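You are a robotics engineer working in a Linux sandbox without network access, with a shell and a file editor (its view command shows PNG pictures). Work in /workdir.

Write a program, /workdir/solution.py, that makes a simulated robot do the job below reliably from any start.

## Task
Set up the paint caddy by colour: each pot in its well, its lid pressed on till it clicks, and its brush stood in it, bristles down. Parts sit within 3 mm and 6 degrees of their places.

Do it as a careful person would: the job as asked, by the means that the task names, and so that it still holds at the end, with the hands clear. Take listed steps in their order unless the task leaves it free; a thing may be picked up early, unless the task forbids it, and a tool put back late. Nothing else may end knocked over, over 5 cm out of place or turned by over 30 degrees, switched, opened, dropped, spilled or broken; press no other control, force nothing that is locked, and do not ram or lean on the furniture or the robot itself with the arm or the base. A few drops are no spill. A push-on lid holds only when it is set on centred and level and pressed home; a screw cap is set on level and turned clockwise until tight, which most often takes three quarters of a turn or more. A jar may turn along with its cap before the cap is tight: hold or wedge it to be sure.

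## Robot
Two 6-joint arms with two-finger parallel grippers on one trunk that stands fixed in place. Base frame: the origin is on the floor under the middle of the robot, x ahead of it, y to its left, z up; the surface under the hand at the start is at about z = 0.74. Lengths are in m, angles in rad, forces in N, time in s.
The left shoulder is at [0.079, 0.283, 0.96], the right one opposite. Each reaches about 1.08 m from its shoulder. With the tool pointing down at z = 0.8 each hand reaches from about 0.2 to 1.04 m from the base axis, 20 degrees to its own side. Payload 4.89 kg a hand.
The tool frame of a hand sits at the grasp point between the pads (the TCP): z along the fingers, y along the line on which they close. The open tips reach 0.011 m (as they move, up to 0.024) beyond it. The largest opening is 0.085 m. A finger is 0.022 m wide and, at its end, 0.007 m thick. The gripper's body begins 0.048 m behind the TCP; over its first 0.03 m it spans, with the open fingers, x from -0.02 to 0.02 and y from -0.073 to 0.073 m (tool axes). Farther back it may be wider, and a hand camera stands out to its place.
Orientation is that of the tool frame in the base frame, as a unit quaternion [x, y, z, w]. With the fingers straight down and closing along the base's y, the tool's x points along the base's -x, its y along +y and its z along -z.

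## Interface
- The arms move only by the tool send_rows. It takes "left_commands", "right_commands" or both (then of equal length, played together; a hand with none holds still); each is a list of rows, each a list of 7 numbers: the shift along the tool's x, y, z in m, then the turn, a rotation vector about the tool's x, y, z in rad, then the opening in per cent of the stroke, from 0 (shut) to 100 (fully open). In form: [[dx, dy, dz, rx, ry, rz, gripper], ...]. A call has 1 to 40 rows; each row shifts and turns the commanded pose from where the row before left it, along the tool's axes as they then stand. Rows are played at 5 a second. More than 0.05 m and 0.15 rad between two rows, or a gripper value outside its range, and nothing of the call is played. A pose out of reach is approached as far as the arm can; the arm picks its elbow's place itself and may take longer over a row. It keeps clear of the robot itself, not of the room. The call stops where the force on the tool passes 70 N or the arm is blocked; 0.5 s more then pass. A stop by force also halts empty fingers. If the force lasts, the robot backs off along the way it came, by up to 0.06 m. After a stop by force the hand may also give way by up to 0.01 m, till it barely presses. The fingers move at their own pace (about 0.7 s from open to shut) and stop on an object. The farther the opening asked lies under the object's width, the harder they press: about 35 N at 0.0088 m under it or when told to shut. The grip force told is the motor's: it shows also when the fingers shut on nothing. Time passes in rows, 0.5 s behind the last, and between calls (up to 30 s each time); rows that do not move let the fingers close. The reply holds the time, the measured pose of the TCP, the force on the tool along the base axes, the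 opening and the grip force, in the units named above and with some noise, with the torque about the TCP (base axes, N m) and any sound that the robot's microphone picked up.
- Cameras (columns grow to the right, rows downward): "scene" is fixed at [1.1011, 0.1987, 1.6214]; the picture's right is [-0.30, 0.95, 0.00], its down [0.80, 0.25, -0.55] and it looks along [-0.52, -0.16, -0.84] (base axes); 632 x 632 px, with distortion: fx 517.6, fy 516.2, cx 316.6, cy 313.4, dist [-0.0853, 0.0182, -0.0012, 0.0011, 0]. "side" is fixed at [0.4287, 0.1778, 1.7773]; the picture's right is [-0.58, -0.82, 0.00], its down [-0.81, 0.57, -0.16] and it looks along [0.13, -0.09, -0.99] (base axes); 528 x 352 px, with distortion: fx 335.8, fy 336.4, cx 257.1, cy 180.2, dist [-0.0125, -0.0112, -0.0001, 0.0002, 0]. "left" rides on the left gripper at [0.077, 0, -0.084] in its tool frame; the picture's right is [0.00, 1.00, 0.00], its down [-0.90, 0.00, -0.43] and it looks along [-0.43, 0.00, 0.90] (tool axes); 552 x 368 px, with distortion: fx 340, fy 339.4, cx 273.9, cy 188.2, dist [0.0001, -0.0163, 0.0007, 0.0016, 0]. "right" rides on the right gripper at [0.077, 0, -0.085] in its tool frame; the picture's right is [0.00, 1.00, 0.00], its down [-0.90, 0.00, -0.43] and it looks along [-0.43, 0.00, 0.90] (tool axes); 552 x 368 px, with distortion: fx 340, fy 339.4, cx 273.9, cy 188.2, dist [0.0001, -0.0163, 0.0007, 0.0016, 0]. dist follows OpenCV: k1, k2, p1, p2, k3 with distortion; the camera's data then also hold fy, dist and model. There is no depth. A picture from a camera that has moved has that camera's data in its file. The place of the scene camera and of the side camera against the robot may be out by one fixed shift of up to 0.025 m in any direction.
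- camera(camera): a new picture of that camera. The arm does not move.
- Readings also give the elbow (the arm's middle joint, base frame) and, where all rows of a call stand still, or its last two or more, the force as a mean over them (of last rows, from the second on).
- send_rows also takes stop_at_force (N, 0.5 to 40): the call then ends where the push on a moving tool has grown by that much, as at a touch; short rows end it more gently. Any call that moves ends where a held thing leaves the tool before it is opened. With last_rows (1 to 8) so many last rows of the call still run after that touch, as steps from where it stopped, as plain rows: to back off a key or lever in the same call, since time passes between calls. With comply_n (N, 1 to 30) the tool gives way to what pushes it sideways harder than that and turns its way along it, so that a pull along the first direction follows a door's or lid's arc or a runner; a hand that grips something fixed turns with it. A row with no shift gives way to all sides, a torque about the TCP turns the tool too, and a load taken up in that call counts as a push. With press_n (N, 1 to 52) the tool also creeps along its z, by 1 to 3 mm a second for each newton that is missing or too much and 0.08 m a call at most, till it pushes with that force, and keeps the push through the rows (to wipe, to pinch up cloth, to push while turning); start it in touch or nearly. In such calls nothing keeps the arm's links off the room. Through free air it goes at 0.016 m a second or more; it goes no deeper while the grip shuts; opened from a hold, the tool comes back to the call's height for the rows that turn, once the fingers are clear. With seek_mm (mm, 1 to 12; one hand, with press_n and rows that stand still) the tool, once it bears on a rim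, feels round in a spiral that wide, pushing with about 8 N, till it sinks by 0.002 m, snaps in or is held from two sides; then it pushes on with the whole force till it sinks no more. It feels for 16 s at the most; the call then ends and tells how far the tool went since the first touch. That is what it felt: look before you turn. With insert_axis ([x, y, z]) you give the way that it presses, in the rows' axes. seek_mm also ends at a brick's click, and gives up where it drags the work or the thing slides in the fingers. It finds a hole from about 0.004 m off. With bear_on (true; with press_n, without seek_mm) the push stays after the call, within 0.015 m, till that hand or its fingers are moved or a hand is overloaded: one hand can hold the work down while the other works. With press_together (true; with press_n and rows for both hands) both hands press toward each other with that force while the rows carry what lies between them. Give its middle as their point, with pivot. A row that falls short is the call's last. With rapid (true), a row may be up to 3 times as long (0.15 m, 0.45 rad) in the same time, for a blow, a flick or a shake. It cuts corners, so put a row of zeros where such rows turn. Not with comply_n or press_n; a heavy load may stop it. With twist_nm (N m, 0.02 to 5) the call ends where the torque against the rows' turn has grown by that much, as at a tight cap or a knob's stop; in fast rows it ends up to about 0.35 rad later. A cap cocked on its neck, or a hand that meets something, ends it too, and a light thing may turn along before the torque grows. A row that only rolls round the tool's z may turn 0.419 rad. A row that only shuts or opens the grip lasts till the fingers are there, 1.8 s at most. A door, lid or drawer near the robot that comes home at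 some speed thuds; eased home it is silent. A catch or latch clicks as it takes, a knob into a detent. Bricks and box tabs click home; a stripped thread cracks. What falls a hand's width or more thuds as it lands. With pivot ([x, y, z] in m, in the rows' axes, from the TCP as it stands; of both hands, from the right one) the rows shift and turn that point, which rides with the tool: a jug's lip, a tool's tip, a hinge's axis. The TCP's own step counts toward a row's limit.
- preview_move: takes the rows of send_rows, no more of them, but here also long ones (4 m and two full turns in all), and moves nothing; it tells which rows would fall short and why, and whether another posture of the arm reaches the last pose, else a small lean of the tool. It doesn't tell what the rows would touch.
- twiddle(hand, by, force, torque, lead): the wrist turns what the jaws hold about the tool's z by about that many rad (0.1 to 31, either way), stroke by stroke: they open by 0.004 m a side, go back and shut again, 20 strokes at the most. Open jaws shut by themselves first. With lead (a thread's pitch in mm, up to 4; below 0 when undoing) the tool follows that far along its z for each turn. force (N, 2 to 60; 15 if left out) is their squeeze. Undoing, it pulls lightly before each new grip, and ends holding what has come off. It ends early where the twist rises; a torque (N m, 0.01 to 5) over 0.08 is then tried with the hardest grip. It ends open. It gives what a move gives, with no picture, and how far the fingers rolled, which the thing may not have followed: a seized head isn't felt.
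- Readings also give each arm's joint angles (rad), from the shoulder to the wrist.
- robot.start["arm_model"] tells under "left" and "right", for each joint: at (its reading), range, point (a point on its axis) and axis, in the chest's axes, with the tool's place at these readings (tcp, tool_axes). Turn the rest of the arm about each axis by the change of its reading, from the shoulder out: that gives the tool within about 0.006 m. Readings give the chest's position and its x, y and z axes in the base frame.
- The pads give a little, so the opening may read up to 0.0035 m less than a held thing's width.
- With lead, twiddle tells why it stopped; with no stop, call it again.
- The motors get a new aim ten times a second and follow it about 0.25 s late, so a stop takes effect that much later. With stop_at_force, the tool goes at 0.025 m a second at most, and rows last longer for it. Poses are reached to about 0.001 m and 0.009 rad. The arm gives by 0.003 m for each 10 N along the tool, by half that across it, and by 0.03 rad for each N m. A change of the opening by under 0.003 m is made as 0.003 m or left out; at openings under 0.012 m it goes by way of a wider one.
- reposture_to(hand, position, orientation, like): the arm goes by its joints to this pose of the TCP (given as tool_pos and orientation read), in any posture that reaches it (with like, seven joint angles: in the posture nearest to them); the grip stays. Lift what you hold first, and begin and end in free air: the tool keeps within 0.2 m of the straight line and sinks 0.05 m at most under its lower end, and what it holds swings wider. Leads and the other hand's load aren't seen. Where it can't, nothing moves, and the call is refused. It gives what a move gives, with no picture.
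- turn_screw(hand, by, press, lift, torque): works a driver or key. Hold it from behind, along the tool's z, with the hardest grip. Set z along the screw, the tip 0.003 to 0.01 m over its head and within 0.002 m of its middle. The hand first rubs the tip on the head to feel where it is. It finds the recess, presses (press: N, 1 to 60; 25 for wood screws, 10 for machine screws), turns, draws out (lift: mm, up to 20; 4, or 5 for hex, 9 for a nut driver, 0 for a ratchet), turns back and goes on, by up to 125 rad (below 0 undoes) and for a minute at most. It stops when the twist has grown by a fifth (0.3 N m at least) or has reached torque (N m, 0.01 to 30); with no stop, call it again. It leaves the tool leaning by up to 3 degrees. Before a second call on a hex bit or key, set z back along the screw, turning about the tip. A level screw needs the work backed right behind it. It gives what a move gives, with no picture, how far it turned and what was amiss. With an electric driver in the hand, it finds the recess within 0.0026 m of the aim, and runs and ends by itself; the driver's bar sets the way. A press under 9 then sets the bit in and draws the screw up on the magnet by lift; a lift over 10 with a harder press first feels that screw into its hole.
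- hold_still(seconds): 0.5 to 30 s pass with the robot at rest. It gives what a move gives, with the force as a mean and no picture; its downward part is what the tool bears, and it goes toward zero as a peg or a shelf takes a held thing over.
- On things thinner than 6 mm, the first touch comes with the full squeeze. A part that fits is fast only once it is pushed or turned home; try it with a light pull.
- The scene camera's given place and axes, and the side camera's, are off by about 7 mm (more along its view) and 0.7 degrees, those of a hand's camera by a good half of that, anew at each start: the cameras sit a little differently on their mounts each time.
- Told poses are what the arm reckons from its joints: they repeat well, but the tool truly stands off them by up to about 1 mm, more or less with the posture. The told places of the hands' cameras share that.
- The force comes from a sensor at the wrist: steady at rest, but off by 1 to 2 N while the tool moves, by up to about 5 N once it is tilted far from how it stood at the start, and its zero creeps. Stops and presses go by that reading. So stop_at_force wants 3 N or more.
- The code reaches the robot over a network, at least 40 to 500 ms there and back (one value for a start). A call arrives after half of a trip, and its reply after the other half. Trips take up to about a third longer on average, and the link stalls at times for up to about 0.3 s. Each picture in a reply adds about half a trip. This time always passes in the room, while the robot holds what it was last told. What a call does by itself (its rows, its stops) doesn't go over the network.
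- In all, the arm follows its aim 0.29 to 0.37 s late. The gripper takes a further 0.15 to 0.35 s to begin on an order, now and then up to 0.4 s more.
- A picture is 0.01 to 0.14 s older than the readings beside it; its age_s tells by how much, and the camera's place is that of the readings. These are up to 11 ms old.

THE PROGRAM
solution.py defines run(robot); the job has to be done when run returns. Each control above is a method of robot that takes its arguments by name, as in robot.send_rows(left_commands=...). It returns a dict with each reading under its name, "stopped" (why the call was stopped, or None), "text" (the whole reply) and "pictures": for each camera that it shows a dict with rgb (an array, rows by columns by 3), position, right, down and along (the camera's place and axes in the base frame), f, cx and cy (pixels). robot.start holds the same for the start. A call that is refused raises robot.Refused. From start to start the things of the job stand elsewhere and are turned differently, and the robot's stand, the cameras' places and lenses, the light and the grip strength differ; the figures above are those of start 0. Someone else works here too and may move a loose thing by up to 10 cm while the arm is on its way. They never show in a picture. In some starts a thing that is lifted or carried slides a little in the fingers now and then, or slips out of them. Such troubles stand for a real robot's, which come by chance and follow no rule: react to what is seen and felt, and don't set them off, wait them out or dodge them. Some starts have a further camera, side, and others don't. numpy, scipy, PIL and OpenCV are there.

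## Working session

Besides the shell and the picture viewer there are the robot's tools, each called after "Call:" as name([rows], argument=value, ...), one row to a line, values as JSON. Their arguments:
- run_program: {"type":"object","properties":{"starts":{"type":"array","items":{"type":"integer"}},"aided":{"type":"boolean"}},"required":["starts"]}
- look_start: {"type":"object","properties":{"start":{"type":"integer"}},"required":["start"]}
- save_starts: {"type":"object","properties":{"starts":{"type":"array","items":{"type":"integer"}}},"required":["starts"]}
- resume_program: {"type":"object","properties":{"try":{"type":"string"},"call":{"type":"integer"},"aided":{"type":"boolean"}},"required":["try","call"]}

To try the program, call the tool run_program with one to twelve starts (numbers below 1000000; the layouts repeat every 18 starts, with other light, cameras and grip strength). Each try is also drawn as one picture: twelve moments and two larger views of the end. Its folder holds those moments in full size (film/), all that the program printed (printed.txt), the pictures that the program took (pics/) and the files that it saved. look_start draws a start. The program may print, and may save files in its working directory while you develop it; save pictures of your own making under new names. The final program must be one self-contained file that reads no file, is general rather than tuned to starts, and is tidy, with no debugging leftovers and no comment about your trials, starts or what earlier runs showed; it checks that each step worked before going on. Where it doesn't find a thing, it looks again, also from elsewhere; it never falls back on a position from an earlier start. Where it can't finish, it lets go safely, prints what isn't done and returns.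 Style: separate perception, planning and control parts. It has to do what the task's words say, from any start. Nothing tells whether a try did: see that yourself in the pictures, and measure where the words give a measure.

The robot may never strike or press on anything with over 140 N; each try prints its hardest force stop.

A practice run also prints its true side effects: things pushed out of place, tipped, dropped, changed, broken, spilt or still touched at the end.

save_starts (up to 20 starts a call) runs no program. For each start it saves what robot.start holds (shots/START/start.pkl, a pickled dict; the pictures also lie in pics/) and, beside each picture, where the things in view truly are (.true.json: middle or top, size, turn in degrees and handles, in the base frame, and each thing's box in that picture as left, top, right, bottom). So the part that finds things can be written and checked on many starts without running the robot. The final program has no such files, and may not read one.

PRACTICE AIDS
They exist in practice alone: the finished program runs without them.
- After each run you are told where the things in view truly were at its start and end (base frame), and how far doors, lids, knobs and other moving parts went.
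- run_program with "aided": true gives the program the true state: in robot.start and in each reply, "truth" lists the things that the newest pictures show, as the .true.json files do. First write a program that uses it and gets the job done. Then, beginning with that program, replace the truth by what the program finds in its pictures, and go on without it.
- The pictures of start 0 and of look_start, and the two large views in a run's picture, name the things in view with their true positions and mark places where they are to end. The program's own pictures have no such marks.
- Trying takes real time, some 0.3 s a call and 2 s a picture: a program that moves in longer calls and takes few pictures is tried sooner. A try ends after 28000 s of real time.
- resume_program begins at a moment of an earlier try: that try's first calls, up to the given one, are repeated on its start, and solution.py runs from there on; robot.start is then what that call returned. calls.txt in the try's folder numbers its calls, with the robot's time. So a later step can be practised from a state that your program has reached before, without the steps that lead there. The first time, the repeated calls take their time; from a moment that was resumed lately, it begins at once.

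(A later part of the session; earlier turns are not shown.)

```bash
cd /workdir; cat src/c_plan.py; cat dev/hooks.py; cat dev/tr.sh; cat dev/load.py; cat dev/draw.py; cat dev/ed.py
```

```text
# =============================================================================================
# Planning
# =============================================================================================

ARM_BASE = np.array([0.06, 0.42, 0.96])
ARM_OFFSET, WRIST_LINK, HAND_LENGTH = 0.134, 0.1, 0.242
LONGEST_STRETCH, ROLL_LIMIT = 0.806, 2.92
PAD_HALF_WIDTH, PAD_INSET = 0.011, 0.010
FULL_OPENING = 0.085
OPENINGS = {POT: 0.068, LID: 0.074, BRUSH: 0.032}
LEANS = {POT: (0, -0.12, -0.24, -0.36, -0.48), LID: (0, -0.12, -0.24, -0.36, -0.48),
         BRUSH: (0, -0.15, -0.3, -0.45, -0.6, -0.7, -0.8)}
STEEPEST_LEAN = 0.92
STRAY_GRIP_HEIGHTS = {POT: (0.032,), LID: (0.011,), BRUSH: (0.121, 0.105, 0.07)}

TABLE = Solid(np.array([0.8, 0.0, TABLE_Z - 0.5]), np.eye(3), (1.0, 1.0, 0.5))
SIDE_LIMIT = Solid(np.array([0.6, 1.2, 1.0]), np.eye(3), (1.0, 0.5, 1.0))


def tool_axes(yaw, lean):
    """Fingers down, tipped toward the direction yaw by -lean about their closing line."""
    return (turn_by(np.multiply.outer(yaw, UP)) @ np.diag([-1.0, 1.0, -1.0])
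            @ turn_by(np.multiply.outer(lean, [0.0, 1.0, 0.0])))


def hand_spheres(width):
    """Centres (tool frame) and radii of spheres that fill the gripper and its camera."""
    tip, half = tip_depth(width), width / 2
    finger = [(x, half + 0.0055, tip - back, 0.006)
              for x in (-0.005, 0.005) for back in (0.005, 0.016, 0.027, 0.038)]
    finger += [(0, half + 0.017, tip - 0.05, 0.015), (0, half + 0.012, -0.065, 0.02),
               (0, 0.05, -0.088, 0.02), (0, 0.015, -0.07, 0.022), (0.08, 0.012, -0.099, 0.024)]
    body = [(-0.04, 0, -0.103, 0.024), (0, 0, -0.115, 0.042), (0, 0, -0.16, 0.042),
            (0.045, 0, -0.115, 0.025), (0, 0, -0.2, 0.045)]
    spheres = np.vstack([finger, np.multiply(finger, (1, -1, 1, 1)), body])
    return spheres[:, :3], spheres[:, 3]


def part_spheres(part):
    shape = part.shape
    if shape is BRUSH:
        heights = np.linspace(0.006, shape.height - 0.006, 9)
        return part.at(heights[:, None]), np.full(9, shape.radius + 0.001)
    return part.middle[None], np.array([np.hypot(shape.radius, 0.4 * shape.height)])


def crowding(clearance):
    return np.where(clearance > 0.001, 10 * np.exp(-np.maximum(clearance, 0) / 0.006), np.inf)


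class Arm:
    """Where an arm can reach, and what it would touch there."""

    def __init__(self, side):
        self.sign = 1 if side == "left" else -1
        self.base = ARM_BASE * (1, self.sign, 1)
        self.rest = Pose(np.array([0.38, 0.42 * self.sign, 1.12]), tool_axes(0.0, 0.0))
        self.other_arm = Solid(np.array([0.2, -0.45 * self.sign, 1.3]), np.eye(3), (0.26, 0.15, 0.2))

    def heading(self, wrist):
        span = level(wrist - self.base)
        return (np.arctan2(span[..., 1], span[..., 0])
                + self.sign * np.arcsin(np.minimum(ARM_OFFSET / norm(span), 1)))

    def posture(self, poses):
        """The arm's heading, its wrist's roll, and the three wrist joints from the hand back."""
        across, along = poses.axes[..., 0], poses.axes[..., 2]
        wrist = poses.position - HAND_LENGTH * along
        heading = self.heading(wrist)
        lateral = np.stack([-np.sin(heading), np.cos(heading), 0 * heading], axis=-1)
        back = unit(np.cross(lateral, along))
        roll = np.arctan2(dot(np.cross(across, back), along), dot(across, back))
        bend = wrist + WRIST_LINK * back
        return heading, roll, np.stack([wrist, bend, bend + self.sign * ARM_OFFSET * lateral], -2)

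    def strain(self, poses):
        """How near these poses are to the arm's limits; infinite beyond them."""
        _, roll, joints = self.posture(poses)
        stretch = norm(joints[..., 2, :] - self.base)
        cost = (np.maximum(stretch - 0.76, 0) / 0.04) ** 2 + 0.15 * np.abs(roll)
        within = (stretch < LONGEST_STRETCH) & (stretch > 0.2) & (np.abs(roll) < ROLL_LIMIT)
        return np.where(within, cost, np.inf)

    def clearance(self, poses, spheres, solids):
        """The least gap between the solids and the wrist or some spheres fixed to the tool."""
        centres = np.concatenate([poses.to_base(spheres[0]), self.posture(poses)[2]], axis=-2)
        radii = np.r_[spheres[1], 0.062, 0.062, 0.062]
        return np.min([(solid.distance(centres) - radii).min(axis=-1)
                       for solid in solids + [self.other_arm, SIDE_LIMIT]], axis=0)

    def sweep(self, start, end, step):
        """Poses along the straight way from start to end that keeps the wrist within its range."""
        turn = end.axes @ start.axes.T
        *_, z, w = Rotation.from_matrix(turn).as_quat()
        wanted = sum(self.posture(end)[:2]) - sum(self.posture(start)[:2])
        twist = wanted + wrapped(2 * np.arctan2(z, w) - wanted)
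        swing = vector_of(turn_by(-twist * UP) @ turn)
        shift = end.position - start.position
        count = int(max(norm(shift) / step, (abs(twist) + norm(swing)) / 0.14)) + 1
        shares = np.linspace(0, 1, count + 1)[:, None]
        return Pose(start.position + shares * shift,
                    turn_by(shares * twist * UP) @ turn_by(shares * swing) @ start.axes)


def loaded_spheres(pose, width, held):
    """The hand's spheres and those of the part that it holds at this pose."""
    centres, radii = hand_spheres(width)
    if held is None:
        return centres, radii
    more_centres, more_radii = part_spheres(held)
    return np.vstack([centres, pose.to_tool(more_centres)]), np.r_[radii, more_radii]


def plan_route(arm, start, end, width, held, solids):
    """Corners of a way that goes straight up or down, across, and straight down or up."""
    spheres = loaded_spheres(start, width, held)
    ends = np.array([start.position[2], end.position[2]])
    sideways = unit(np.cross(UP, end.position - start.position))
    heights = ends.max() + np.arange(-np.ptp(ends) // 0.02 + 1, 15) * 0.02
    options = grid(np.union1d(heights, ends), (0, -0.05, 0.05, -0.1, 0.1, -0.2, 0.2))
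    effort = np.abs(options[:, 0] - ends.max()) + 0.9 * np.abs(options[:, 1])
    best, best_gap = None, 0.002
    for z, detour in options[np.argsort(effort)]:
        first, last = (pose.shifted((z - pose.position[2]) * UP) for pose in (start, end))
        corners = [first, last]
        if detour:
            straight = arm.sweep(first, last, 0.01)
            corners.insert(1, straight[len(straight.position) // 2].shifted(detour * sideways))
        checked = [start] * int(z < ends[0]) + corners + [end] * int(z < ends[1])
        legs = [arm.sweep(a, b, 0.01) for a, b in zip(checked, checked[1:])]
        if all(np.isfinite(arm.strain(leg[1:])).all() for leg in legs):
            gap = min(arm.clearance(leg, spheres, solids + [TABLE]).min() for leg in legs)
            if gap > best_gap:
                best, best_gap = corners + [end], gap + 0.002
            if gap > 0.018:
                break
    if best is None:
        raise Trouble("there is no free way for the arm")
    return best


def grip_pose(part, axes, height=None):
    """The pose in which a tool with these axes takes a part at a height along it.

    The tips stay clear of what the part rests on, and of what its foot may be stood on.
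    """
    tip = tip_depth(2 * part.shape.radius)
    pose = Pose(part.at(height or part.shape.grip_height) - (tip - PAD_INSET) * axes[:, 2], axes)
    floors = [(part.foot, part.axis)] * int(slant(pose, part) < 1.2) + [(part.lowest * UP, UP)]
    for origin, normal in floors:
        corners = pose.to_base(grid((-PAD_HALF_WIDTH, PAD_HALF_WIDTH), [0], [tip]))
        pose = pose.shifted(max(0.0028 - dot(corners - origin, normal).min(), 0) * normal)
    return pose


def slant(pose, part):
    """How far the tool is from coming straight onto the part's top."""
    return angle_between(-pose.axes[:, 2], part.axis)


def spins(pose, about):
    return pose.turned(turn_by(np.outer(np.arange(48) * np.pi / 24, UP)), about)


def awkwardness(arm, poses, width, solids):
    """How hard it is for the open hand to come down to each of these poses and to leave it."""
    spheres = hand_spheres(width)
    gap = np.min([arm.clearance(poses.shifted(rise * UP), spheres, solids)
                  for rise in (0, 0.012, 0.025, 0.05, 0.08)], axis=0)
    strain = np.maximum(arm.strain(poses), arm.strain(poses.shifted(0.11 * UP)))
    cost = crowding(gap) + strain + 0.5 * np.isinf(arm.strain(poses.shifted(0.17 * UP)))
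    return np.where(arm.clearance(poses, spheres, [TABLE]) > 0.002, cost, np.inf)


def best_spin(arm, pose, about, width, solids):
    """The cost and the pose of the least awkward turn of a pose about a vertical line."""
    poses = spins(pose, about)
    cost = awkwardness(arm, poses, width, solids)
    return cost.min(), poses[cost.argmin()]


def plan_grip(arm, part, goal, solids):
    """The cost and the pose of the best grip on a part that also brings it to its goal."""
    width = OPENINGS[part.shape]
    options = []
    for lean in LEANS[part.shape]:
        axes = tool_axes(0.0, lean)
        (take, pose), (put, _) = (best_spin(arm, grip_pose(p, axes), p.foot, width, solids)
                                  for p in (part, goal))
        options.append((take + put + 3 * abs(lean) - 0.8 * arm.sign * part.foot[1], pose))
    return min(options, key=lambda option: option[0])


def delivery_pose(pose, held, goal):
    """The nearest pose that brings what the tool holds at pose to the goal."""
    return pose.turned(turn_onto(held.axis, goal.axis), held.foot).shifted(goal.foot - held.foot)


def plan_delivery(arm, pose, held, goal, solids):
    cost, best = best_spin(arm, delivery_pose(pose, held, goal), goal.foot, OPENINGS[held.shape],
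                           solids)
    if np.isinf(cost):
        raise Trouble(f"the {held} can't be brought to its place as it is held")
    return best


def stray_grips(arm, part, solids):
    """Costs and poses of the grips on a part in any pose, with the pads closing on a level line."""
    width, options = OPENINGS[part.shape], []
    heading = np.arctan2(part.axis[1], part.axis[0])
    for lean, (rank, height) in product(np.linspace(-0.9, 0.9, 17),
                                        enumerate(STRAY_GRIP_HEIGHTS[part.shape])):
        for yaw in (heading, heading + np.pi):
            pose = grip_pose(part, tool_axes(yaw, lean), height)
            if arm.clearance(pose, hand_spheres(width), [part.solid]) < 0.002:
                continue
            if abs(part.axis[2]) > 0.995:
                cost, pose = best_spin(arm, pose, part.middle, width, solids)
            else:
                cost = awkwardness(arm, pose, width, solids)
            options.append((cost + abs(lean) + rank, pose))
    return sorted((option for option in options if np.isfinite(option[0])), key=lambda o: o[0])


def free_spot(arm, solids):
    """A place on the table with room round it that the arm reaches well."""
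    spots = grid(np.arange(0.48, 0.8, 0.02), np.arange(-0.44, 0.45, 0.02), [TABLE_Z])
    room = np.min([solid.distance(spots + 0.02 * UP) for solid in solids], axis=0)
    return spots[np.argmax(np.minimum(room, 0.16) - 0.15 * norm(spots - (0.56, 0.3 * arm.sign, TABLE_Z)))]


def plan_laying(arm, grip, part, spot, solids):
    """Lay a part on its side at a spot, turned so that it can then be taken from its top end.

    Gives the cost, the tool's pose and the part as it will lie.
    """
    shape, options = part.shape, []
    for axis in np.outer((1, -1), unit(np.cross(grip.axes[:, 1], UP))):
        lying = replace(part, foot=spot + shape.radius * UP - shape.height / 2 * axis, axis=axis)
        put = delivery_pose(grip, part, lying)
        if angle_between(put.axes[:, 2], -UP) > STEEPEST_LEAN:
            continue
        heading = np.arctan2(axis[1], axis[0])
        retakes = [grip_pose(lying, tool_axes(heading + turn, lean), STRAY_GRIP_HEIGHTS[shape][0])
                   for turn, lean in ((0, np.pi / 4), (np.pi, -np.pi / 4))]
        putting, *retaking = (awkwardness(arm, spins(pose, spot), OPENINGS[shape], solids)
                              for pose in [put] + retakes)
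        cost = putting + np.min(retaking, axis=0)
        put = spins(put, spot)[cost.argmin()]
        options.append((cost.min(), put, part.carried(grip, put)))
    return min(options, key=lambda option: option[0], default=(np.inf, None, None))


def plan_retrieval(arm, part, goal, solids):
    """Plan to take up a stray part: to its goal at once, else to stand it, else to lay it anew.

    Gives the cost, the grip, and the tool's pose and the part's where it is set down on the way.
    """
    grips, spot = stray_grips(arm, part, solids), free_spot(arm, solids)
    shape, width = part.shape, OPENINGS[part.shape]
    standing = Part(*part.key, spot)
    options = []
    for take, grip in grips:
        angle = slant(grip, part)
        from_top = dot(grip.position - part.middle, part.axis) > 0.025
        if angle < (STEEPEST_LEAN * from_top if shape is BRUSH else 0.3):
            cost, _ = best_spin(arm, delivery_pose(grip, part, goal), goal.foot, width, solids)
            options.append((take + cost + 3 * angle, grip, None, None))
        elif angle < STEEPEST_LEAN and shape is not BRUSH:
            cost, put = best_spin(arm, delivery_pose(grip, part, standing), spot, width, solids)
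            options.append((take + cost + 20, grip, put, standing))
    if all(np.isinf(option[0]) for option in options):
        for take, grip in [o for o in grips if abs(slant(o[1], part) - np.pi / 2) < STEEPEST_LEAN][:12]:
            cost, put, lying = plan_laying(arm, grip, part, spot, solids)
            options.append((take + cost + 50, grip, put, lying))
    return min(options, key=lambda option: option[0], default=(np.inf, None, None, None))


def plan_viewpoint(arm, view, pose, rises, points, width, held, solids):
    """A pose a little over pose, and not that of the last view, from which the points are seen.

    held is what the fingers hold, as it would be at pose.
    """
    ahead = unit(level(-pose.axes[:, 0]))
    offsets = grid(np.arange(-0.135, 0.061, 0.015), (0, -0.025, 0.025, -0.05, 0.05), rises)
    poses = pose.shifted(offsets @ [ahead, np.cross(UP, ahead), UP])
    in_sight = view.share_in_sight(poses, points, width, held and held.carried(pose, view.tool))
    gap = arm.clearance(poses, loaded_spheres(pose, width, held), solids + [TABLE])
    cost = (12 * (1 - in_sight) + norm(offsets * (10, 14, 5)) + crowding(gap - 0.004)
            + 0.3 * arm.strain(poses) + 2 * (norm(poses.position - view.tool.position) < 0.02))
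    if np.isinf(cost.min()):
        raise Trouble("there is no room to look from")
    return poses[cost.argmin()]


def points_round(centre, radius, depth=0.0):
    """A level circle round centre, its middle, and a point under it."""
    return np.vstack([centre + radius * circle(12), centre, centre - depth * UP])


def plan_look_round(arm, centre, solids, count):
    """Poses that look at centre from as different sides and distances as the arm can reach."""
    heading = arm.heading(centre)
    roll, lean, tip, distance = grid(np.arange(-1.8, 1.81, 0.3), (-0.25, 0, 0.35), (0, 0.25, 0.5),
                                     (0.11, 0.15, 0.28)).T
    outward = np.array([np.sin(heading), -np.cos(heading), 0])
    axes = turn_by(np.outer(tip, outward)) @ tool_axes(heading + roll, lean)
    poses = Pose(centre - distance[:, None] * axes[:, :, 2], axes)
    steep = unit(poses.to_base(np.array([[0.077, 0, -0.085]]))[:, 0] - centre)[:, 2] > 0.72
    free = arm.clearance(poses, hand_spheres(FULL_OPENING), solids) > 0.035
    usable = np.flatnonzero(steep & free & np.isfinite(arm.strain(poses.shifted(0.04 * UP))))
    if len(usable) < count:
        raise Trouble("a place can't be looked at from enough sides")
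    features = np.c_[axes[:, :, 0], 2.5 * axes[:, :, 2], 10 * distance][usable]
    chosen = [np.argmin(roll[usable] + distance[usable])]
    while len(chosen) < count:
        chosen.append(np.argmax(norm(features[:, None] - features[chosen]).min(axis=1)))
    return [poses[index] for index in sorted(usable[chosen], key=lambda index: roll[index])]


def survey_poses(arm, round_number):
    """Poses high over the arm's half of the table; each round looks from other places."""
    shift = (0.03, 0.04, 0.02) * np.sin(round_number * np.array([2.1, 1.3, 0.7]))
    stations = ((0.58, 0.33, 0.3), (0.68, 0.33, 0.0), (0.72, 0.29, -0.35), (0.72, 0.12, -0.35),
                (0.64, 0.12, 0.12))
    return [Pose(np.array([x, arm.sign * y, 1.15]) + shift, tool_axes(0.0, lean))
            for x, y, lean in stations]


def press_pose(lid, axes, width):
    """The pose near these axes in which both finger tips, or their lower edges, touch a lid's top."""
    edge = -PAD_HALF_WIDTH * np.sign(axes[2, 0])
    if angle_between(axes[:, 2], -UP) < 0.09:
        axes, edge = turn_onto(axes[:, 2], -UP) @ axes, 0.0
    return Pose(lid.at(LID.height) - axes @ [edge, 0, tip_depth(width)], axes)


# ---------------- DEV HOOKS ----------------
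import pickle as _pk, traceback as _tb, time as _tm
_LOG=[]; _TXT=[]; _TRUTH={}
def _say(*a): _TXT.append(' '.join(str(x) for x in a))
def _mm(v): return np.round(np.asarray(v)*1e3,1).tolist()
_NAME={'pot':'paint pot','lid':'funnel lid','brush':'chubby brush'}
def _err(p):
    t=_TRUTH.get(f'{p.colour} {_NAME[p.shape.name]}')
    return '' if t is None else f"err {_mm(p.middle-t['centre'])} true_tilt {t['tilt']}"
class _R:
    def __init__(s,r): s.r=r; s.start=r.start; s.Refused=r.Refused; s.n=0; s.t=0
    def send_rows(s,**k):
        r=s.r.send_rows(**k); s.n+=1; s.t=r['time']
        h='left' if 'left_commands' in k else 'right'; rows=np.array(k[h+'_commands'])
        heard=[l for l in r['text'].splitlines() if l.startswith('heard')]
        _say(f"  #{s.n} t{r['time']:.0f} {h[0]} n{len(rows)} d{_mm(np.linalg.norm(rows[:,:3].sum(0)))} g{rows[-1,6]:.0f}",{a:b for a,b in k.items() if 'commands' not in a} or '', 'pos',r[h+'_tool_pos'],'F',r[h+'_ft_force'],'w',r[h+'_width'],r[h+'_grasp_force'],*heard,(r['stopped'] or '').replace('the force on the tool changed by as much as was asked','FORCE').split(';')[0])
        for t in r.get('truth') or []: _TRUTH[t['name']]=t
        return r
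    def camera(s,**k):
        r=s.r.camera(**k); s.n+=1; _say(f"  #{s.n} cam",k['camera'],*[l for l in r['text'].splitlines() if l.startswith('heard')])
        for t in r.get('truth') or []: _TRUTH[t['name']]=t
        return r
    def __getattr__(s,n): return getattr(s.r,n)
def _wrap(cls,name,after=None,before=True):
    f=getattr(cls,name)
    def g(self,*a,**k):
        if before: _say(name,*[str(x) if isinstance(x,Part) else (x[1]+' '+x[0].name if isinstance(x,tuple) and x and isinstance(x[0],Shape) else getattr(x,'side','')) for x in a])
        out=f(self,*a,**k)
        if after: after(self,out,*a)
        return out
    setattr(cls,name,g)
def _looked(h,v): _LOG.append(dict(n=h.robot.n,side=h.side,pose=(h.pose.position,np.array(h.pose.axes)),width=h.width,mount=h.mount,white=v.white,truth=dict(_TRUTH),held=h.held and (h.held.shape.name,h.held.colour,h.held.foot,h.held.axis)))
_wrap(Hand,'look',_looked,False)
_wrap(Hand,'look_at_held',lambda h,v:_say('   held in tool',_mm(h.pose.to_tool(h.held.at(h.held.shape.grip_height)[None])[0]),'tilt',round(float(np.degrees(h.held.tilt)),1),_err(h.held)),False)
def _surveyed(j,out,*a):
    c=j.scene.card; _say('   loose',len(j.scene.loose),'wells',len(j.scene.wells),'card',c and (c.centre.round(3).tolist(),c.axes[:,2].round(2).tolist(),np.round(c.half_size,3).tolist()))
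_wrap(Job,'survey',lambda j,o:_say('   endsurvey'))
_wrap(Job,'begin',_surveyed)
_wrap(Job,'calibrate',lambda j,o,h:_say('   mount',_mm(h.mount),'ring z',round(j.scene.wells['red'][2],4)))
def _hovered(j,o,key):
    h,g=o; _say('   grip',h.side,'lean',round(float(np.degrees(np.arccos(-g.axes[2,2])))),'roll',round(float(h.arm.posture(g)[1]),2),'gap',_mm(h.arm.clearance(g,hand_spheres(h.width),j.scene.solids(key))),_err(j.scene.loose[key]))
_wrap(Job,'hover',_hovered)
def _aimed(j,g,h):
    s=j.scene.top_shape(g.colour); _say('   goal',g.foot.round(4).tolist(),_err(Part(s,g.colour,level(g.foot)+(TABLE_Z+s.seat)*UP)) if s else '')
_wrap(Job,'aim',_aimed)
_wrap(Job,'line_up',lambda j,o,h,g:_say('   lined up: foot-goal',_mm(h.held.foot-g.foot),'tilt',round(float(np.degrees(h.held.tilt)),1)),False)
for _n in ('install','insert','click_on','confirm','find_caddy','search','retrieve','set_down','put_back','look_round','inspect'): _wrap(Job,_n)
_wrap(Scene,'note',lambda s,o,p:_say('   noted',p,p.middle.round(3),p.axis.round(2),'astray' if p.key in s.astray else 'loose' if p.key in s.loose else 'placed',_err(p)),False)
_wrap(Scene,'find_roughly',lambda s,o,*a:_say('   rough',[q.round(3).tolist() for q in o]),False)
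_fp=fit_part; _LAST=[]
def fit_part(*a,**k):
    s=_fp(*a,**k); _LAST[:]=[s]+_LAST[:3]; return s
def _sg(s): return f'o{s.outline:.2f} m{s.mouth:.2f} x{s.mouth_missing:.2f} tilt {np.degrees(s.part.tilt):.1f} {_err(s.part)}'
_wrap(Scene,'shows_placed',lambda s,o,v,g:_say('   placed?',g,o,len(v),_sg(_LAST[0]),'off',_mm(_LAST[0].part.middle-g.middle)),False)
_wrap(Scene,'find_exactly',lambda s,o,*a:_say('   exactly',o,*[_sg(x) for x in _LAST[:2]]),False)
_wrap(Job,'grasp',lambda j,o,h,p,g:_say('   grasped',_sg(_LAST[0])[:26],'slant',round(float(np.degrees(slant(g,p))))),False)
_print=print
def print(*a):
    _say('PRINT',*a); _print(*a)
_run=run
def run(robot):
    r=_R(robot); t0=_tm.process_time()
    try: _run(r)
    except BaseException:
        _say(_tb.format_exc()); _print(_tb.format_exc()[-600:])
    _print('calls',r.n,'robot time',r.t,'cpu',round(_tm.process_time()-t0))
    open('trace.txt','w').write('\n'.join(_TXT)+'\n'); _pk.dump(_LOG,open('views.pkl','wb'))
#!/bin/bash
# compact trace: skip survey internals and plain moves
awk '/^survey/{s=1;print} /^   endsurvey/{s=0;next} !s' /workdir/runs/$1/trace.txt | grep -v -E "^  #.* cam [a-z]*$" | grep -E -v "^  #[0-9]+ t[0-9]+ [lr] n[0-9]+ d[0-9.]+ g[0-9]+  pos .* [0-9.]+ $" | grep -v -E "stop_at_force': 5\} pos .* [0-9.]+ $" | sed -e "s/stopped in row \([0-9]*\) ([a-z]* hand):/STOP r\1/" -e "s/{'stop_at_force': \([0-9]*\)}/sf\1/" | cut -c1-${2:-150}
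import pickle, glob, json, sys, time
import numpy as np
def load_src(*names):
    g={}
    src=''.join(open(f'/workdir/src/{n}.py').read() for n in names)
    open('/workdir/out/_cat.py','w').write(src)
    sys.path.insert(0,'/workdir/out')
    import importlib, _cat
    return _cat
def truth(s):
    th={}
    for f in glob.glob(f'/workdir/shots/{s}/pics/*.true.json'):
        for t in json.load(open(f))['things']: th[t['name']]=t
    return th
NAME={'pot':'paint pot','lid':'funnel lid','brush':'chubby brush'}
W={'red':(-.088,.038),'yellow':(0,.038),'blue':(.088,.038),'orange':(-.044,-.037),'green':(.044,-.037)}
def true_wells(th):
    c=th['paint caddy']; a=np.radians(c['yaw']); R=np.array([[np.cos(a),-np.sin(a)],[np.sin(a),np.cos(a)]])
    return {k:np.r_[np.array(c['centre'][:2])+R@v,0.766] for k,v in W.items()}
_C={}
def replay(S,run,n):
    import cv2
    if run not in _C: _C[run]=pickle.load(open(f'/workdir/runs/{run}/views.pkl','rb'))
    e=[e for e in _C[run] if e['n']==n][0]
    fs=sorted(glob.glob(f'/workdir/runs/{run}/pics/*_{e["side"]}.png'),key=lambda f:int(f.split('/')[-1].split('_')[0]))
    k=[x['n'] for x in _C[run] if x['side']==e['side']]
    f=fs[len(fs)-len(k)+k.index(n)]
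    pic=json.load(open(f[:-4]+'.json')); pic['rgb']=cv2.imread(f)[...,::-1]
    v=S.View(pic,S.Pose(*e['pose']),e['width'],e['mount'],e['white']); v.file=f
    held=e['held'] and S.Part({s.name:s for s in S.STACK}[e['held'][0]],*e['held'][1:])
    return v,held,e['truth']
def true_part(S,truth,shape,c):
    t=truth[f'{c} {NAME[shape.name]}']; return S.Part(shape,c,np.array(t['centre'])-[0,0,shape.height/2])
def full():
    return load_src('a_model','b_see','c_plan','d_control')
PAL=np.array([[255,0,0],[255,255,0],[0,0,255],[255,140,0],[0,200,0],[150,110,70],[200,200,200],[40,40,40]],np.uint8)
def show(S,v,parts=(),labels=True):
    import cv2
    im=np.ascontiguousarray((np.sqrt((v.rgb/1.5).clip(0,1))*255).astype(np.uint8)[...,::-1])
    for p in parts:
        for fn in [S.outline_edges]+[S.mouth_edges]*bool(p.shape.mouth):
            e=fn(p.shape,p.foot[None],p.axis[None],v.eye,48)
            for q in v.project(e.points[e.valid]): cv2.circle(im,tuple(np.rint(q*8).astype(int)),7,(255,0,255),-1,cv2.LINE_AA,3)
    return np.hstack([im,PAL[v.labels][...,::-1]]) if labels else im
import numpy as np, cv2
def overlay(S,v,parts,sc=4,pad=14,gain=None):
    pts=[]
    for p,col in parts:
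        for fn in [S.outline_edges]+[S.mouth_edges]*bool(p.shape.mouth):
            e=fn(p.shape,p.foot[None],p.axis[None],v.eye,64); pts+=[(q,col) for q in v.project(e.points[e.valid])]
    a=np.array([q for q,_ in pts]); lo=np.maximum(a.min(0)-pad,0).astype(int); hi=np.minimum(a.max(0)+pad,[552,368]).astype(int)
    c=v.rgb[lo[1]:hi[1],lo[0]:hi[0]]
    im=(np.sqrt((c/ (gain or np.percentile(c,99))).clip(0,1))*255).astype(np.uint8)
    im=np.ascontiguousarray(cv2.resize(im,None,fx=sc,fy=sc,interpolation=cv2.INTER_CUBIC)[...,::-1])
    for q,col in pts: cv2.circle(im,tuple(np.rint(((q-lo+.5)*sc-.5)*8).astype(int)),10,col,-1,cv2.LINE_AA,3)
    return im
def mosaic(ims,cols,fn='/workdir/out/m.png'):
    h=max(i.shape[0] for i in ims); w=max(i.shape[1] for i in ims)
    ims=[cv2.copyMakeBorder(i,0,h-i.shape[0],0,w-i.shape[1],0) for i in ims]
    while len(ims)%cols: ims.append(np.zeros_like(ims[0]))
    cv2.imwrite(fn,np.vstack([np.hstack(ims[i:i+cols]) for i in range(0,len(ims),cols)]))
A='/workdir/src/a_model.py';B='/workdir/src/b_see.py';C='/workdir/src/c_plan.py';D='/workdir/src/d_control.py';H='/workdir/dev/hooks.py'
def sub(f,a,b,n=1):
    s=open(f).read(); assert s.count(a)>=1,(f,a); open(f,'w').write(s.replace(a,b,n))
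def between(f,a,b,new):
    s=open(f).read(); i=s.index(a); j=s.index(b,i); open(f,'w').write(s[:i]+new+s[j:])
```

```bash
cd /workdir; grep -n "PRINT" runs/015_start10/trace.txt | head -60; echo; grep -n "PRINT" runs/015_start14/trace.txt | head -40; echo; grep -n PRINT runs/015_start2/trace.txt; grep -n PRINT runs/015_start1/trace.txt; ls runs/015_start10 runs/015_start10/film; cat runs/015_start10/printed.txt | tail -5
```

```text
305:PRINT Setback: the right hand has met something on its way.
410:PRINT Setback: the place of the red lid can't be made out.
457:PRINT Setback: the place of the red lid can't be made out.
540:PRINT Setback: the place of the red lid can't be made out.
587:PRINT Setback: the place of the red lid can't be made out.
634:PRINT Setback: the place of the red lid can't be made out.
717:PRINT Setback: the place of the red lid can't be made out.
764:PRINT Setback: the place of the red lid can't be made out.
811:PRINT Setback: the place of the red lid can't be made out.
894:PRINT Setback: the place of the red lid can't be made out.
994:PRINT Setback: the left hand has met something on its way.
1100:PRINT Setback: the place of the blue lid can't be made out.
1147:PRINT Setback: the place of the blue lid can't be made out.
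1241:PRINT Setback: the place of the blue lid can't be made out.
1288:PRINT Setback: the place of the blue lid can't be made out.
1362:PRINT Setback: the place of the blue lid can't be made out.
1456:PRINT Setback: the place of the blue lid can't be made out.
1512:PRINT Setback: the place of the blue lid can't be made out.
1559:PRINT Setback: the place of the blue lid can't be made out.
1652:PRINT Setback: the place of the blue lid can't be made out.
1840:PRINT Setback: the green brush has slipped out of the fingers.
1909:PRINT Setback: the green brush can't be gripped where it was seen.
1913:PRINT Setback: there is no free way for the arm.
1965:PRINT Setback: the green brush can't be gripped where it was seen.
1969:PRINT Setback: there is no free way for the arm.
2020:PRINT Setback: the green brush can't be gripped where it was seen.
2024:PRINT Setback: there is no free way for the arm.
2073:PRINT Setback: the green brush can't be gripped where it was seen.
2077:PRINT Setback: there is no free way for the arm.
2126:PRINT Setback: the green brush can't be gripped where it was seen.
2147:PRINT Setback: the red pot is no longer in its place.
2176:PRINT Setback: the red pot is no longer between the fingers.
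2204:PRINT Setback: the red pot is no longer between the fingers.
2232:PRINT Setback: the red pot is no longer between the fingers.
2260:PRINT Setback: the red pot is no longer between the fingers.
2288:PRINT Setback: the red pot is no longer between the fingers.
2316:PRINT Setback: the red pot is no longer between the fingers.
2344:PRINT Setback: the red pot is no longer between the fingers.
2372:PRINT Setback: the red pot is no longer between the fingers.
2400:PRINT Setback: the red pot is no longer between the fingers.
2428:PRINT Setback: the red pot is no longer between the fingers.
2558:PRINT Setback: the place of the blue lid can't be made out.
2653:PRINT Setback: the place of the blue lid can't be made out.
2749:PRINT Setback: the place of the blue lid can't be made out.
2881:PRINT Setback: the place of the blue lid can't be made out.
2976:PRINT Setback: the place of the blue lid can't be made out.
3071:PRINT Setback: the place of the blue lid can't be made out.
3203:PRINT Setback: the place of the blue lid can't be made out.
3298:PRINT Setback: the place of the blue lid can't be made out.
3394:PRINT Setback: the place of the blue lid can't be made out.
3526:PRINT Setback: the place of the blue lid can't be made out.
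3559:PRINT Setback: the green brush can't be gripped where it was seen.
3581:PRINT Setback: the green brush can't be gripped where it was seen.
3603:PRINT Setback: the green brush can't be gripped where it was seen.
3625:PRINT Setback: the green brush can't be gripped where it was seen.
3647:PRINT Setback: the green brush can't be gripped where it was seen.
3669:PRINT Setback: the green brush can't be gripped where it was seen.
3691:PRINT Setback: the green brush can't be gripped where it was seen.
3713:PRINT Setback: the green brush can't be gripped where it was seen.
3735:PRINT Setback: the green brush can't be gripped where it was seen.

291:PRINT Setback: the left hand has met something on its way.
408:PRINT Setback: the place of the blue lid can't be made out.
467:PRINT Setback: the place of the blue lid can't be made out.
564:PRINT Setback: the place of the blue lid can't be made out.
623:PRINT Setback: the place of the blue lid can't be made out.
682:PRINT Setback: the place of the blue lid can't be made out.
779:PRINT Setback: the place of the blue lid can't be made out.
838:PRINT Setback: the place of the blue lid can't be made out.
897:PRINT Setback: the place of the blue lid can't be made out.
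994:PRINT Setback: the place of the blue lid can't be made out.
1109:PRINT Setback: the orange lid has slipped out of the fingers.
1166:PRINT Setback: the right hand has met something on its way.
1282:PRINT Setback: the place of the orange lid can't be made out.
1378:PRINT Setback: the place of the orange lid can't be made out.
1437:PRINT Setback: the place of the orange lid can't be made out.
1496:PRINT Setback: the place of the orange lid can't be made out.
1592:PRINT Setback: the place of the orange lid can't be made out.
1651:PRINT Setback: the place of the orange lid can't be made out.
1710:PRINT Setback: the place of the orange lid can't be made out.
1806:PRINT Setback: the place of the orange lid can't be made out.
1860:PRINT Setback: the right hand has met something on its way.
1988:PRINT Setback: the place of the red lid can't be made out.
2059:PRINT Setback: the place of the red lid can't be made out.
2166:PRINT Setback: the place of the red lid can't be made out.
2237:PRINT Setback: the place of the red lid can't be made out.
2308:PRINT Setback: the place of the red lid can't be made out.
2415:PRINT Setback: the place of the red lid can't be made out.
2486:PRINT Setback: the place of the red lid can't be made out.
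2557:PRINT Setback: the place of the red lid can't be made out.
2664:PRINT Setback: the place of the red lid can't be made out.
2709:PRINT Setback: the green brush stops 53 mm short of its place.
2798:PRINT Setback: the red pot is no longer in its place.
2827:PRINT Setback: the red pot is not in the closed fingers.
2900:PRINT Setback: the red pot is no longer between the fingers.
2929:PRINT Setback: the red pot is not in the closed fingers.
2958:PRINT Setback: the red pot is not in the closed fingers.
3032:PRINT Setback: the red pot is not in the closed fingers.
3061:PRINT Setback: the red pot is not in the closed fingers.
3153:PRINT Setback: the red pot is not in the closed fingers.
3225:PRINT Setback: the red pot is no longer between the fingers.

409:PRINT Setback: the orange lid is no longer between the fingers.
778:PRINT The caddy is set up.
241:PRINT Setback: the orange pot stops 16 mm short of its place.
398:PRINT Setback: the green lid is not where it was.
422:PRINT Setback: the green lid is not where it was.
446:PRINT Setback: the green lid is not where it was.
470:PRINT Setback: the green lid is not where it was.
runs/015_start10:
calls.txt
film
film.png
pics
printed.txt
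solution.py
trace.txt
views.pkl

runs/015_start10/film:
00_0s.png
01_101s.png
02_258s.png
03_617s.png
04_944s.png
05_1432s.png
06_2166s.png
07_2670s.png
08_3281s.png
09_4036s.png
10_4963s.png
11_5879s.png
Setback: the green brush can't be gripped where it was seen.
Setback: the green brush can't be gripped where it was seen.
Setback: the green brush can't be gripped where it was seen.
Not done: red pot, blue pot, red lid, blue lid, red brush, blue brush, green brush.
calls 3498 robot time 5879.2 cpu 250
```

```bash
cd /workdir; sed -n 1825,1915p runs/015_start10/trace.txt | cut -c1-200
```

```text
hover green brush
  #1328 t2175 r n1 d37.2 g38  pos [0.6864, 0.1463, 0.9687] F [-1.9, -0.3, -0.4] w 0.0324 0.1 
  #1329 t2178 r n10 d410.7 g38  pos [0.9395, -0.2156, 0.9696] F [-2.2, -0.5, 0.8] w 0.0324 0.0 
  #1330 cam right
   grip right lean 26 roll -0.91 gap 17.0 err [-0.5, 2.0, -0.5] true_tilt 0
  #1331 t2179 r n1 d27.3 g38  pos [0.9389, -0.2155, 0.9422] F [-2.2, -0.4, 0.5] w 0.0324 0.0 
  #1332 t2182 r n2 d56.4 g38 {'stop_at_force': 5} pos [0.9388, -0.2155, 0.8858] F [-1.8, -0.8, 0.4] w 0.0324 0.0 
  #1333 t2183 r n1 d6.0 g38 {'stop_at_force': 5} pos [0.9388, -0.2152, 0.8798] F [-1.7, -0.4, 0.1] w 0.0324 0.1 
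  #1334 cam right
  #1335 t2185 r n1 d0.0 g0  pos [0.9388, -0.2152, 0.8798] F [-1.9, -0.5, 1.2] w 0.0168 33.0 
  #1336 t2187 r n2 d60.0 g0  pos [0.9388, -0.2156, 0.9393] F [-1.8, -0.9, -0.4] w 0.0168 32.6 
   grasped o0.88 m0.00 x0.00 tilt 1.4 slant 26
aim right
  #1337 t2188 r n2 d57.0 g0  pos [0.9393, -0.2152, 0.9967] F [-1.8, -0.7, -1.0] w 0.0168 33.0 
  #1338 t2190 r n9 d249.9 g0  pos [0.7764, -0.0996, 0.9955] F [-1.6, -0.4, -0.5] w 0.0 23.9 heard: thud stopped in row 7 (right hand): the held thing left the tool
PRINT Setback: the green brush has slipped out of the fingers.
  #1339 t2192 r n2 d70.0 g0  pos [0.7765, -0.0998, 1.0652] F [-2.0, -0.1, 0.1] w 0.0 24.1 
search green brush
look_round 
  #1340 t2195 r n14 d26.2 g0  pos [0.7846, -0.0718, 1.0659] F [-1.4, -0.2, -0.8] w 0.0 23.8 
  #1341 t2197 r n4 d179.3 g0  pos [0.7854, -0.0712, 0.8865] F [-1.3, -0.3, -0.5] w 0.0 23.9 
  #1342 t2199 r n1 d0.0 g100  pos [0.7854, -0.0713, 0.8865] F [-1.9, -0.7, -0.3] w 0.0852 0.1 
  #1343 cam right
  #1344 t2201 r n4 d156.5 g100  pos [0.784, -0.0714, 1.043] F [-2.1, -0.4, -1.1] w 0.0852 0.1 
  #1345 t2203 r n7 d120.5 g100  pos [0.8162, -0.1904, 1.0434] F [-1.6, -0.5, -1.2] w 0.0852 0.1 
  #1346 cam right
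  #1347 t2210 r n29 d91.2 g100  pos [0.6715, -0.1978, 1.0432] F [-0.9, -0.3, -0.5] w 0.0852 0.1 
  #1348 t2211 r n1 d27.5 g100  pos [0.6724, -0.199, 1.0156] F [-2.7, -0.1, 0.3] w 0.0852 0.1 
  #1349 cam right
  #1350 t2214 r n6 d129.8 g100  pos [0.7208, -0.0769, 1.0152] F [-1.6, -0.9, 0.4] w 0.0852 0.1 
  #1351 t2216 r n4 d148.6 g100  pos [0.7218, -0.0783, 0.8669] F [-1.7, -0.2, 0.5] w 0.0852 0.0 
  #1352 cam right
   exactly None o0.95 m0.00 x0.00 tilt 0.0 err [-0.1, 1.6, -0.0] true_tilt 0 o0.88 m0.00 x0.00 tilt 1.4 err [-35.2, 400.8, 67.7] true_tilt 89
   rough []
survey
  #1353 t2219 r n7 d300.4 g100  pos [0.7206, -0.0783, 1.1663] F [-2.5, 0.1, 0.4] w 0.0852 0.0 
  #1354 t2224 r n19 d262.0 g100  pos [0.5801, -0.3567, 1.1653] F [-1.1, -0.4, -2.1] w 0.0852 0.0 
  #1355 t2225 r n1 d2.2 g100  pos [0.5806, -0.358, 1.1675] F [-1.5, -0.7, -2.1] w 0.0852 0.0 
  #1356 cam right
  #1357 t2227 r n3 d99.6 g100  pos [0.68, -0.3575, 1.1676] F [-1.4, 0.0, -0.9] w 0.0852 0.1 
  #1358 cam right
  #1359 t2229 r n3 d56.8 g100  pos [0.7203, -0.3176, 1.1685] F [-1.5, -1.0, 0.4] w 0.0852 0.0 
  #1360 cam right
  #1361 t2231 r n4 d170.1 g100  pos [0.7212, -0.1479, 1.1679] F [-1.8, -0.6, -0.6] w 0.0852 0.0 
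  #1362 cam right
  #1363 t2233 r n4 d80.0 g100  pos [0.6405, -0.1475, 1.1687] F [-0.9, 0.2, -1.0] w 0.0852 0.1 
  #1364 cam right
  #1365 t2236 r n9 d376.9 g100  pos [0.3804, -0.4202, 1.1692] F [-1.3, -0.4, -0.7] w 0.0852 0.0 
  #1366 t2237 r n2 d49.2 g100  pos [0.38, -0.4201, 1.1204] F [-1.4, -0.1, -1.0] w 0.0852 0.0 
  #1367 t2238 l n2 d47.1 g42  pos [0.3796, 0.4206, 1.1669] F [0.8, -1.1, -1.5] w 0.036 0.1 
  #1368 t2241 l n6 d232.4 g42  pos [0.5807, 0.3026, 1.1673] F [0.9, 0.0, -2.4] w 0.036 0.0 
  #1369 t2242 l n1 d0.0 g100  pos [0.5807, 0.3027, 1.1677] F [0.2, -0.3, -1.7] w 0.0852 0.1 
  #1370 cam left
  #1371 t2244 l n3 d99.5 g100  pos [0.6806, 0.3021, 1.1677] F [0.8, -0.6, -2.1] w 0.0852 0.1 
  #1372 cam left
  #1373 t2246 l n3 d56.1 g100  pos [0.7205, 0.2629, 1.1677] F [1.0, -0.1, -0.8] w 0.0852 0.1 
  #1374 cam left
  #1375 t2249 l n4 d170.4 g100  pos [0.721, 0.0923, 1.1682] F [0.3, -0.2, -0.9] w 0.0852 0.1 
  #1376 cam left
  #1377 t2251 l n4 d79.8 g100  pos [0.6401, 0.0927, 1.1681] F [0.7, -0.3, -2.4] w 0.0852 0.0 
  #1378 cam left
   endsurvey
   rough [[0.961, -0.641, 0.772], [0.918, -0.609, 0.83], [0.983, -0.689, 0.747]]
look_round 
  #1379 t2255 l n10 d418.0 g100  pos [0.3794, 0.4192, 1.1679] F [0.7, -0.6, -1.5] w 0.0852 0.2 
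  #1380 t2258 l n2 d47.9 g100  pos [0.38, 0.42, 1.1204] F [0.9, -0.4, -1.0] w 0.0852 0.0 
  #1381 t2259 r n4 d160.0 g100  pos [0.3802, -0.42, 0.9606] F [-1.5, -0.3, -0.5] w 0.0852 0.2 
  #1382 t2264 r n19 d485.4 g100  pos [0.9533, -0.6072, 0.96] F [-1.5, -0.1, -0.5] w 0.0852 0.0 
  #1383 t2265 r n2 d83.6 g100  pos [0.9527, -0.6082, 0.8778] F [-1.8, 0.3, 0.0] w 0.0852 0.0 
  #1384 cam right
  #1385 t2267 r n3 d130.3 g100  pos [0.9532, -0.6086, 1.0067] F [-1.2, -0.3, -0.7] w 0.0852 0.0 
  #1386 t2270 r n7 d126.3 g100  pos [0.8708, -0.7067, 1.0094] F [-1.2, 0.3, 0.0] w 0.0852 0.0 
  #1387 t2272 r n1 d18.7 g100  pos [0.8707, -0.7079, 1.0274] F [-1.7, 0.7, -0.7] w 0.0852 0.0 
  #1388 cam right
  #1389 t2274 r n1 d20.0 g100  pos [0.8711, -0.708, 1.0082] F [-1.9, 0.6, -0.9] w 0.0852 0.0 
  #1390 t2278 r n15 d58.6 g100  pos [0.8059, -0.7173, 1.0074] F [-0.8, 0.2, -1.5] w 0.0852 0.1 
  #1391 t2281 r n14 d57.5 g100  pos [0.811, -0.6543, 1.0079] F [-1.6, -0.1, -0.3] w 0.0852 0.1 
  #1392 cam right
  #1393 t2284 r n5 d129.6 g100  pos [0.9215, -0.5846, 1.008] F [-2.3, -1.0, 0.8] w 0.0852 0.0 
  #1394 t2286 r n4 d149.8 g100  pos [0.9237, -0.5862, 0.8577] F [-1.5, -0.7, 1.0] w 0.0852 0.1 
  #1395 cam right
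   exactly green brush o0.47 m0.00 x0.00 tilt 95.4 err [-0.8, -45.5, -2.2] true_tilt 89 o0.77 m0.00 x0.00 tilt 88.3 err [0.3, 0.3, 0.6] true_tilt 89
   noted green brush [ 0.981 -0.623  0.748] [-0.03 -1.    0.03] astray err [0.3, 0.3, 0.6] true_tilt 89
retrieve green brush
PRINT Setback: the green brush can't be gripped where it was seen.
  #1396 t2288 r n2 d70.0 g100  pos [0.9237, -0.5865, 0.927] F [-1.6, -0.9, -0.4] w 0.0852 0.1 
search green brush
look_round 
PRINT Setback: there is no free way for the arm.
  #1397 t2290 r n2 d70.0 g100  pos [0.923, -0.5864, 0.9982] F [-2.3, -1.5, 0.3] w 0.0852 0.0 
search green brush
```

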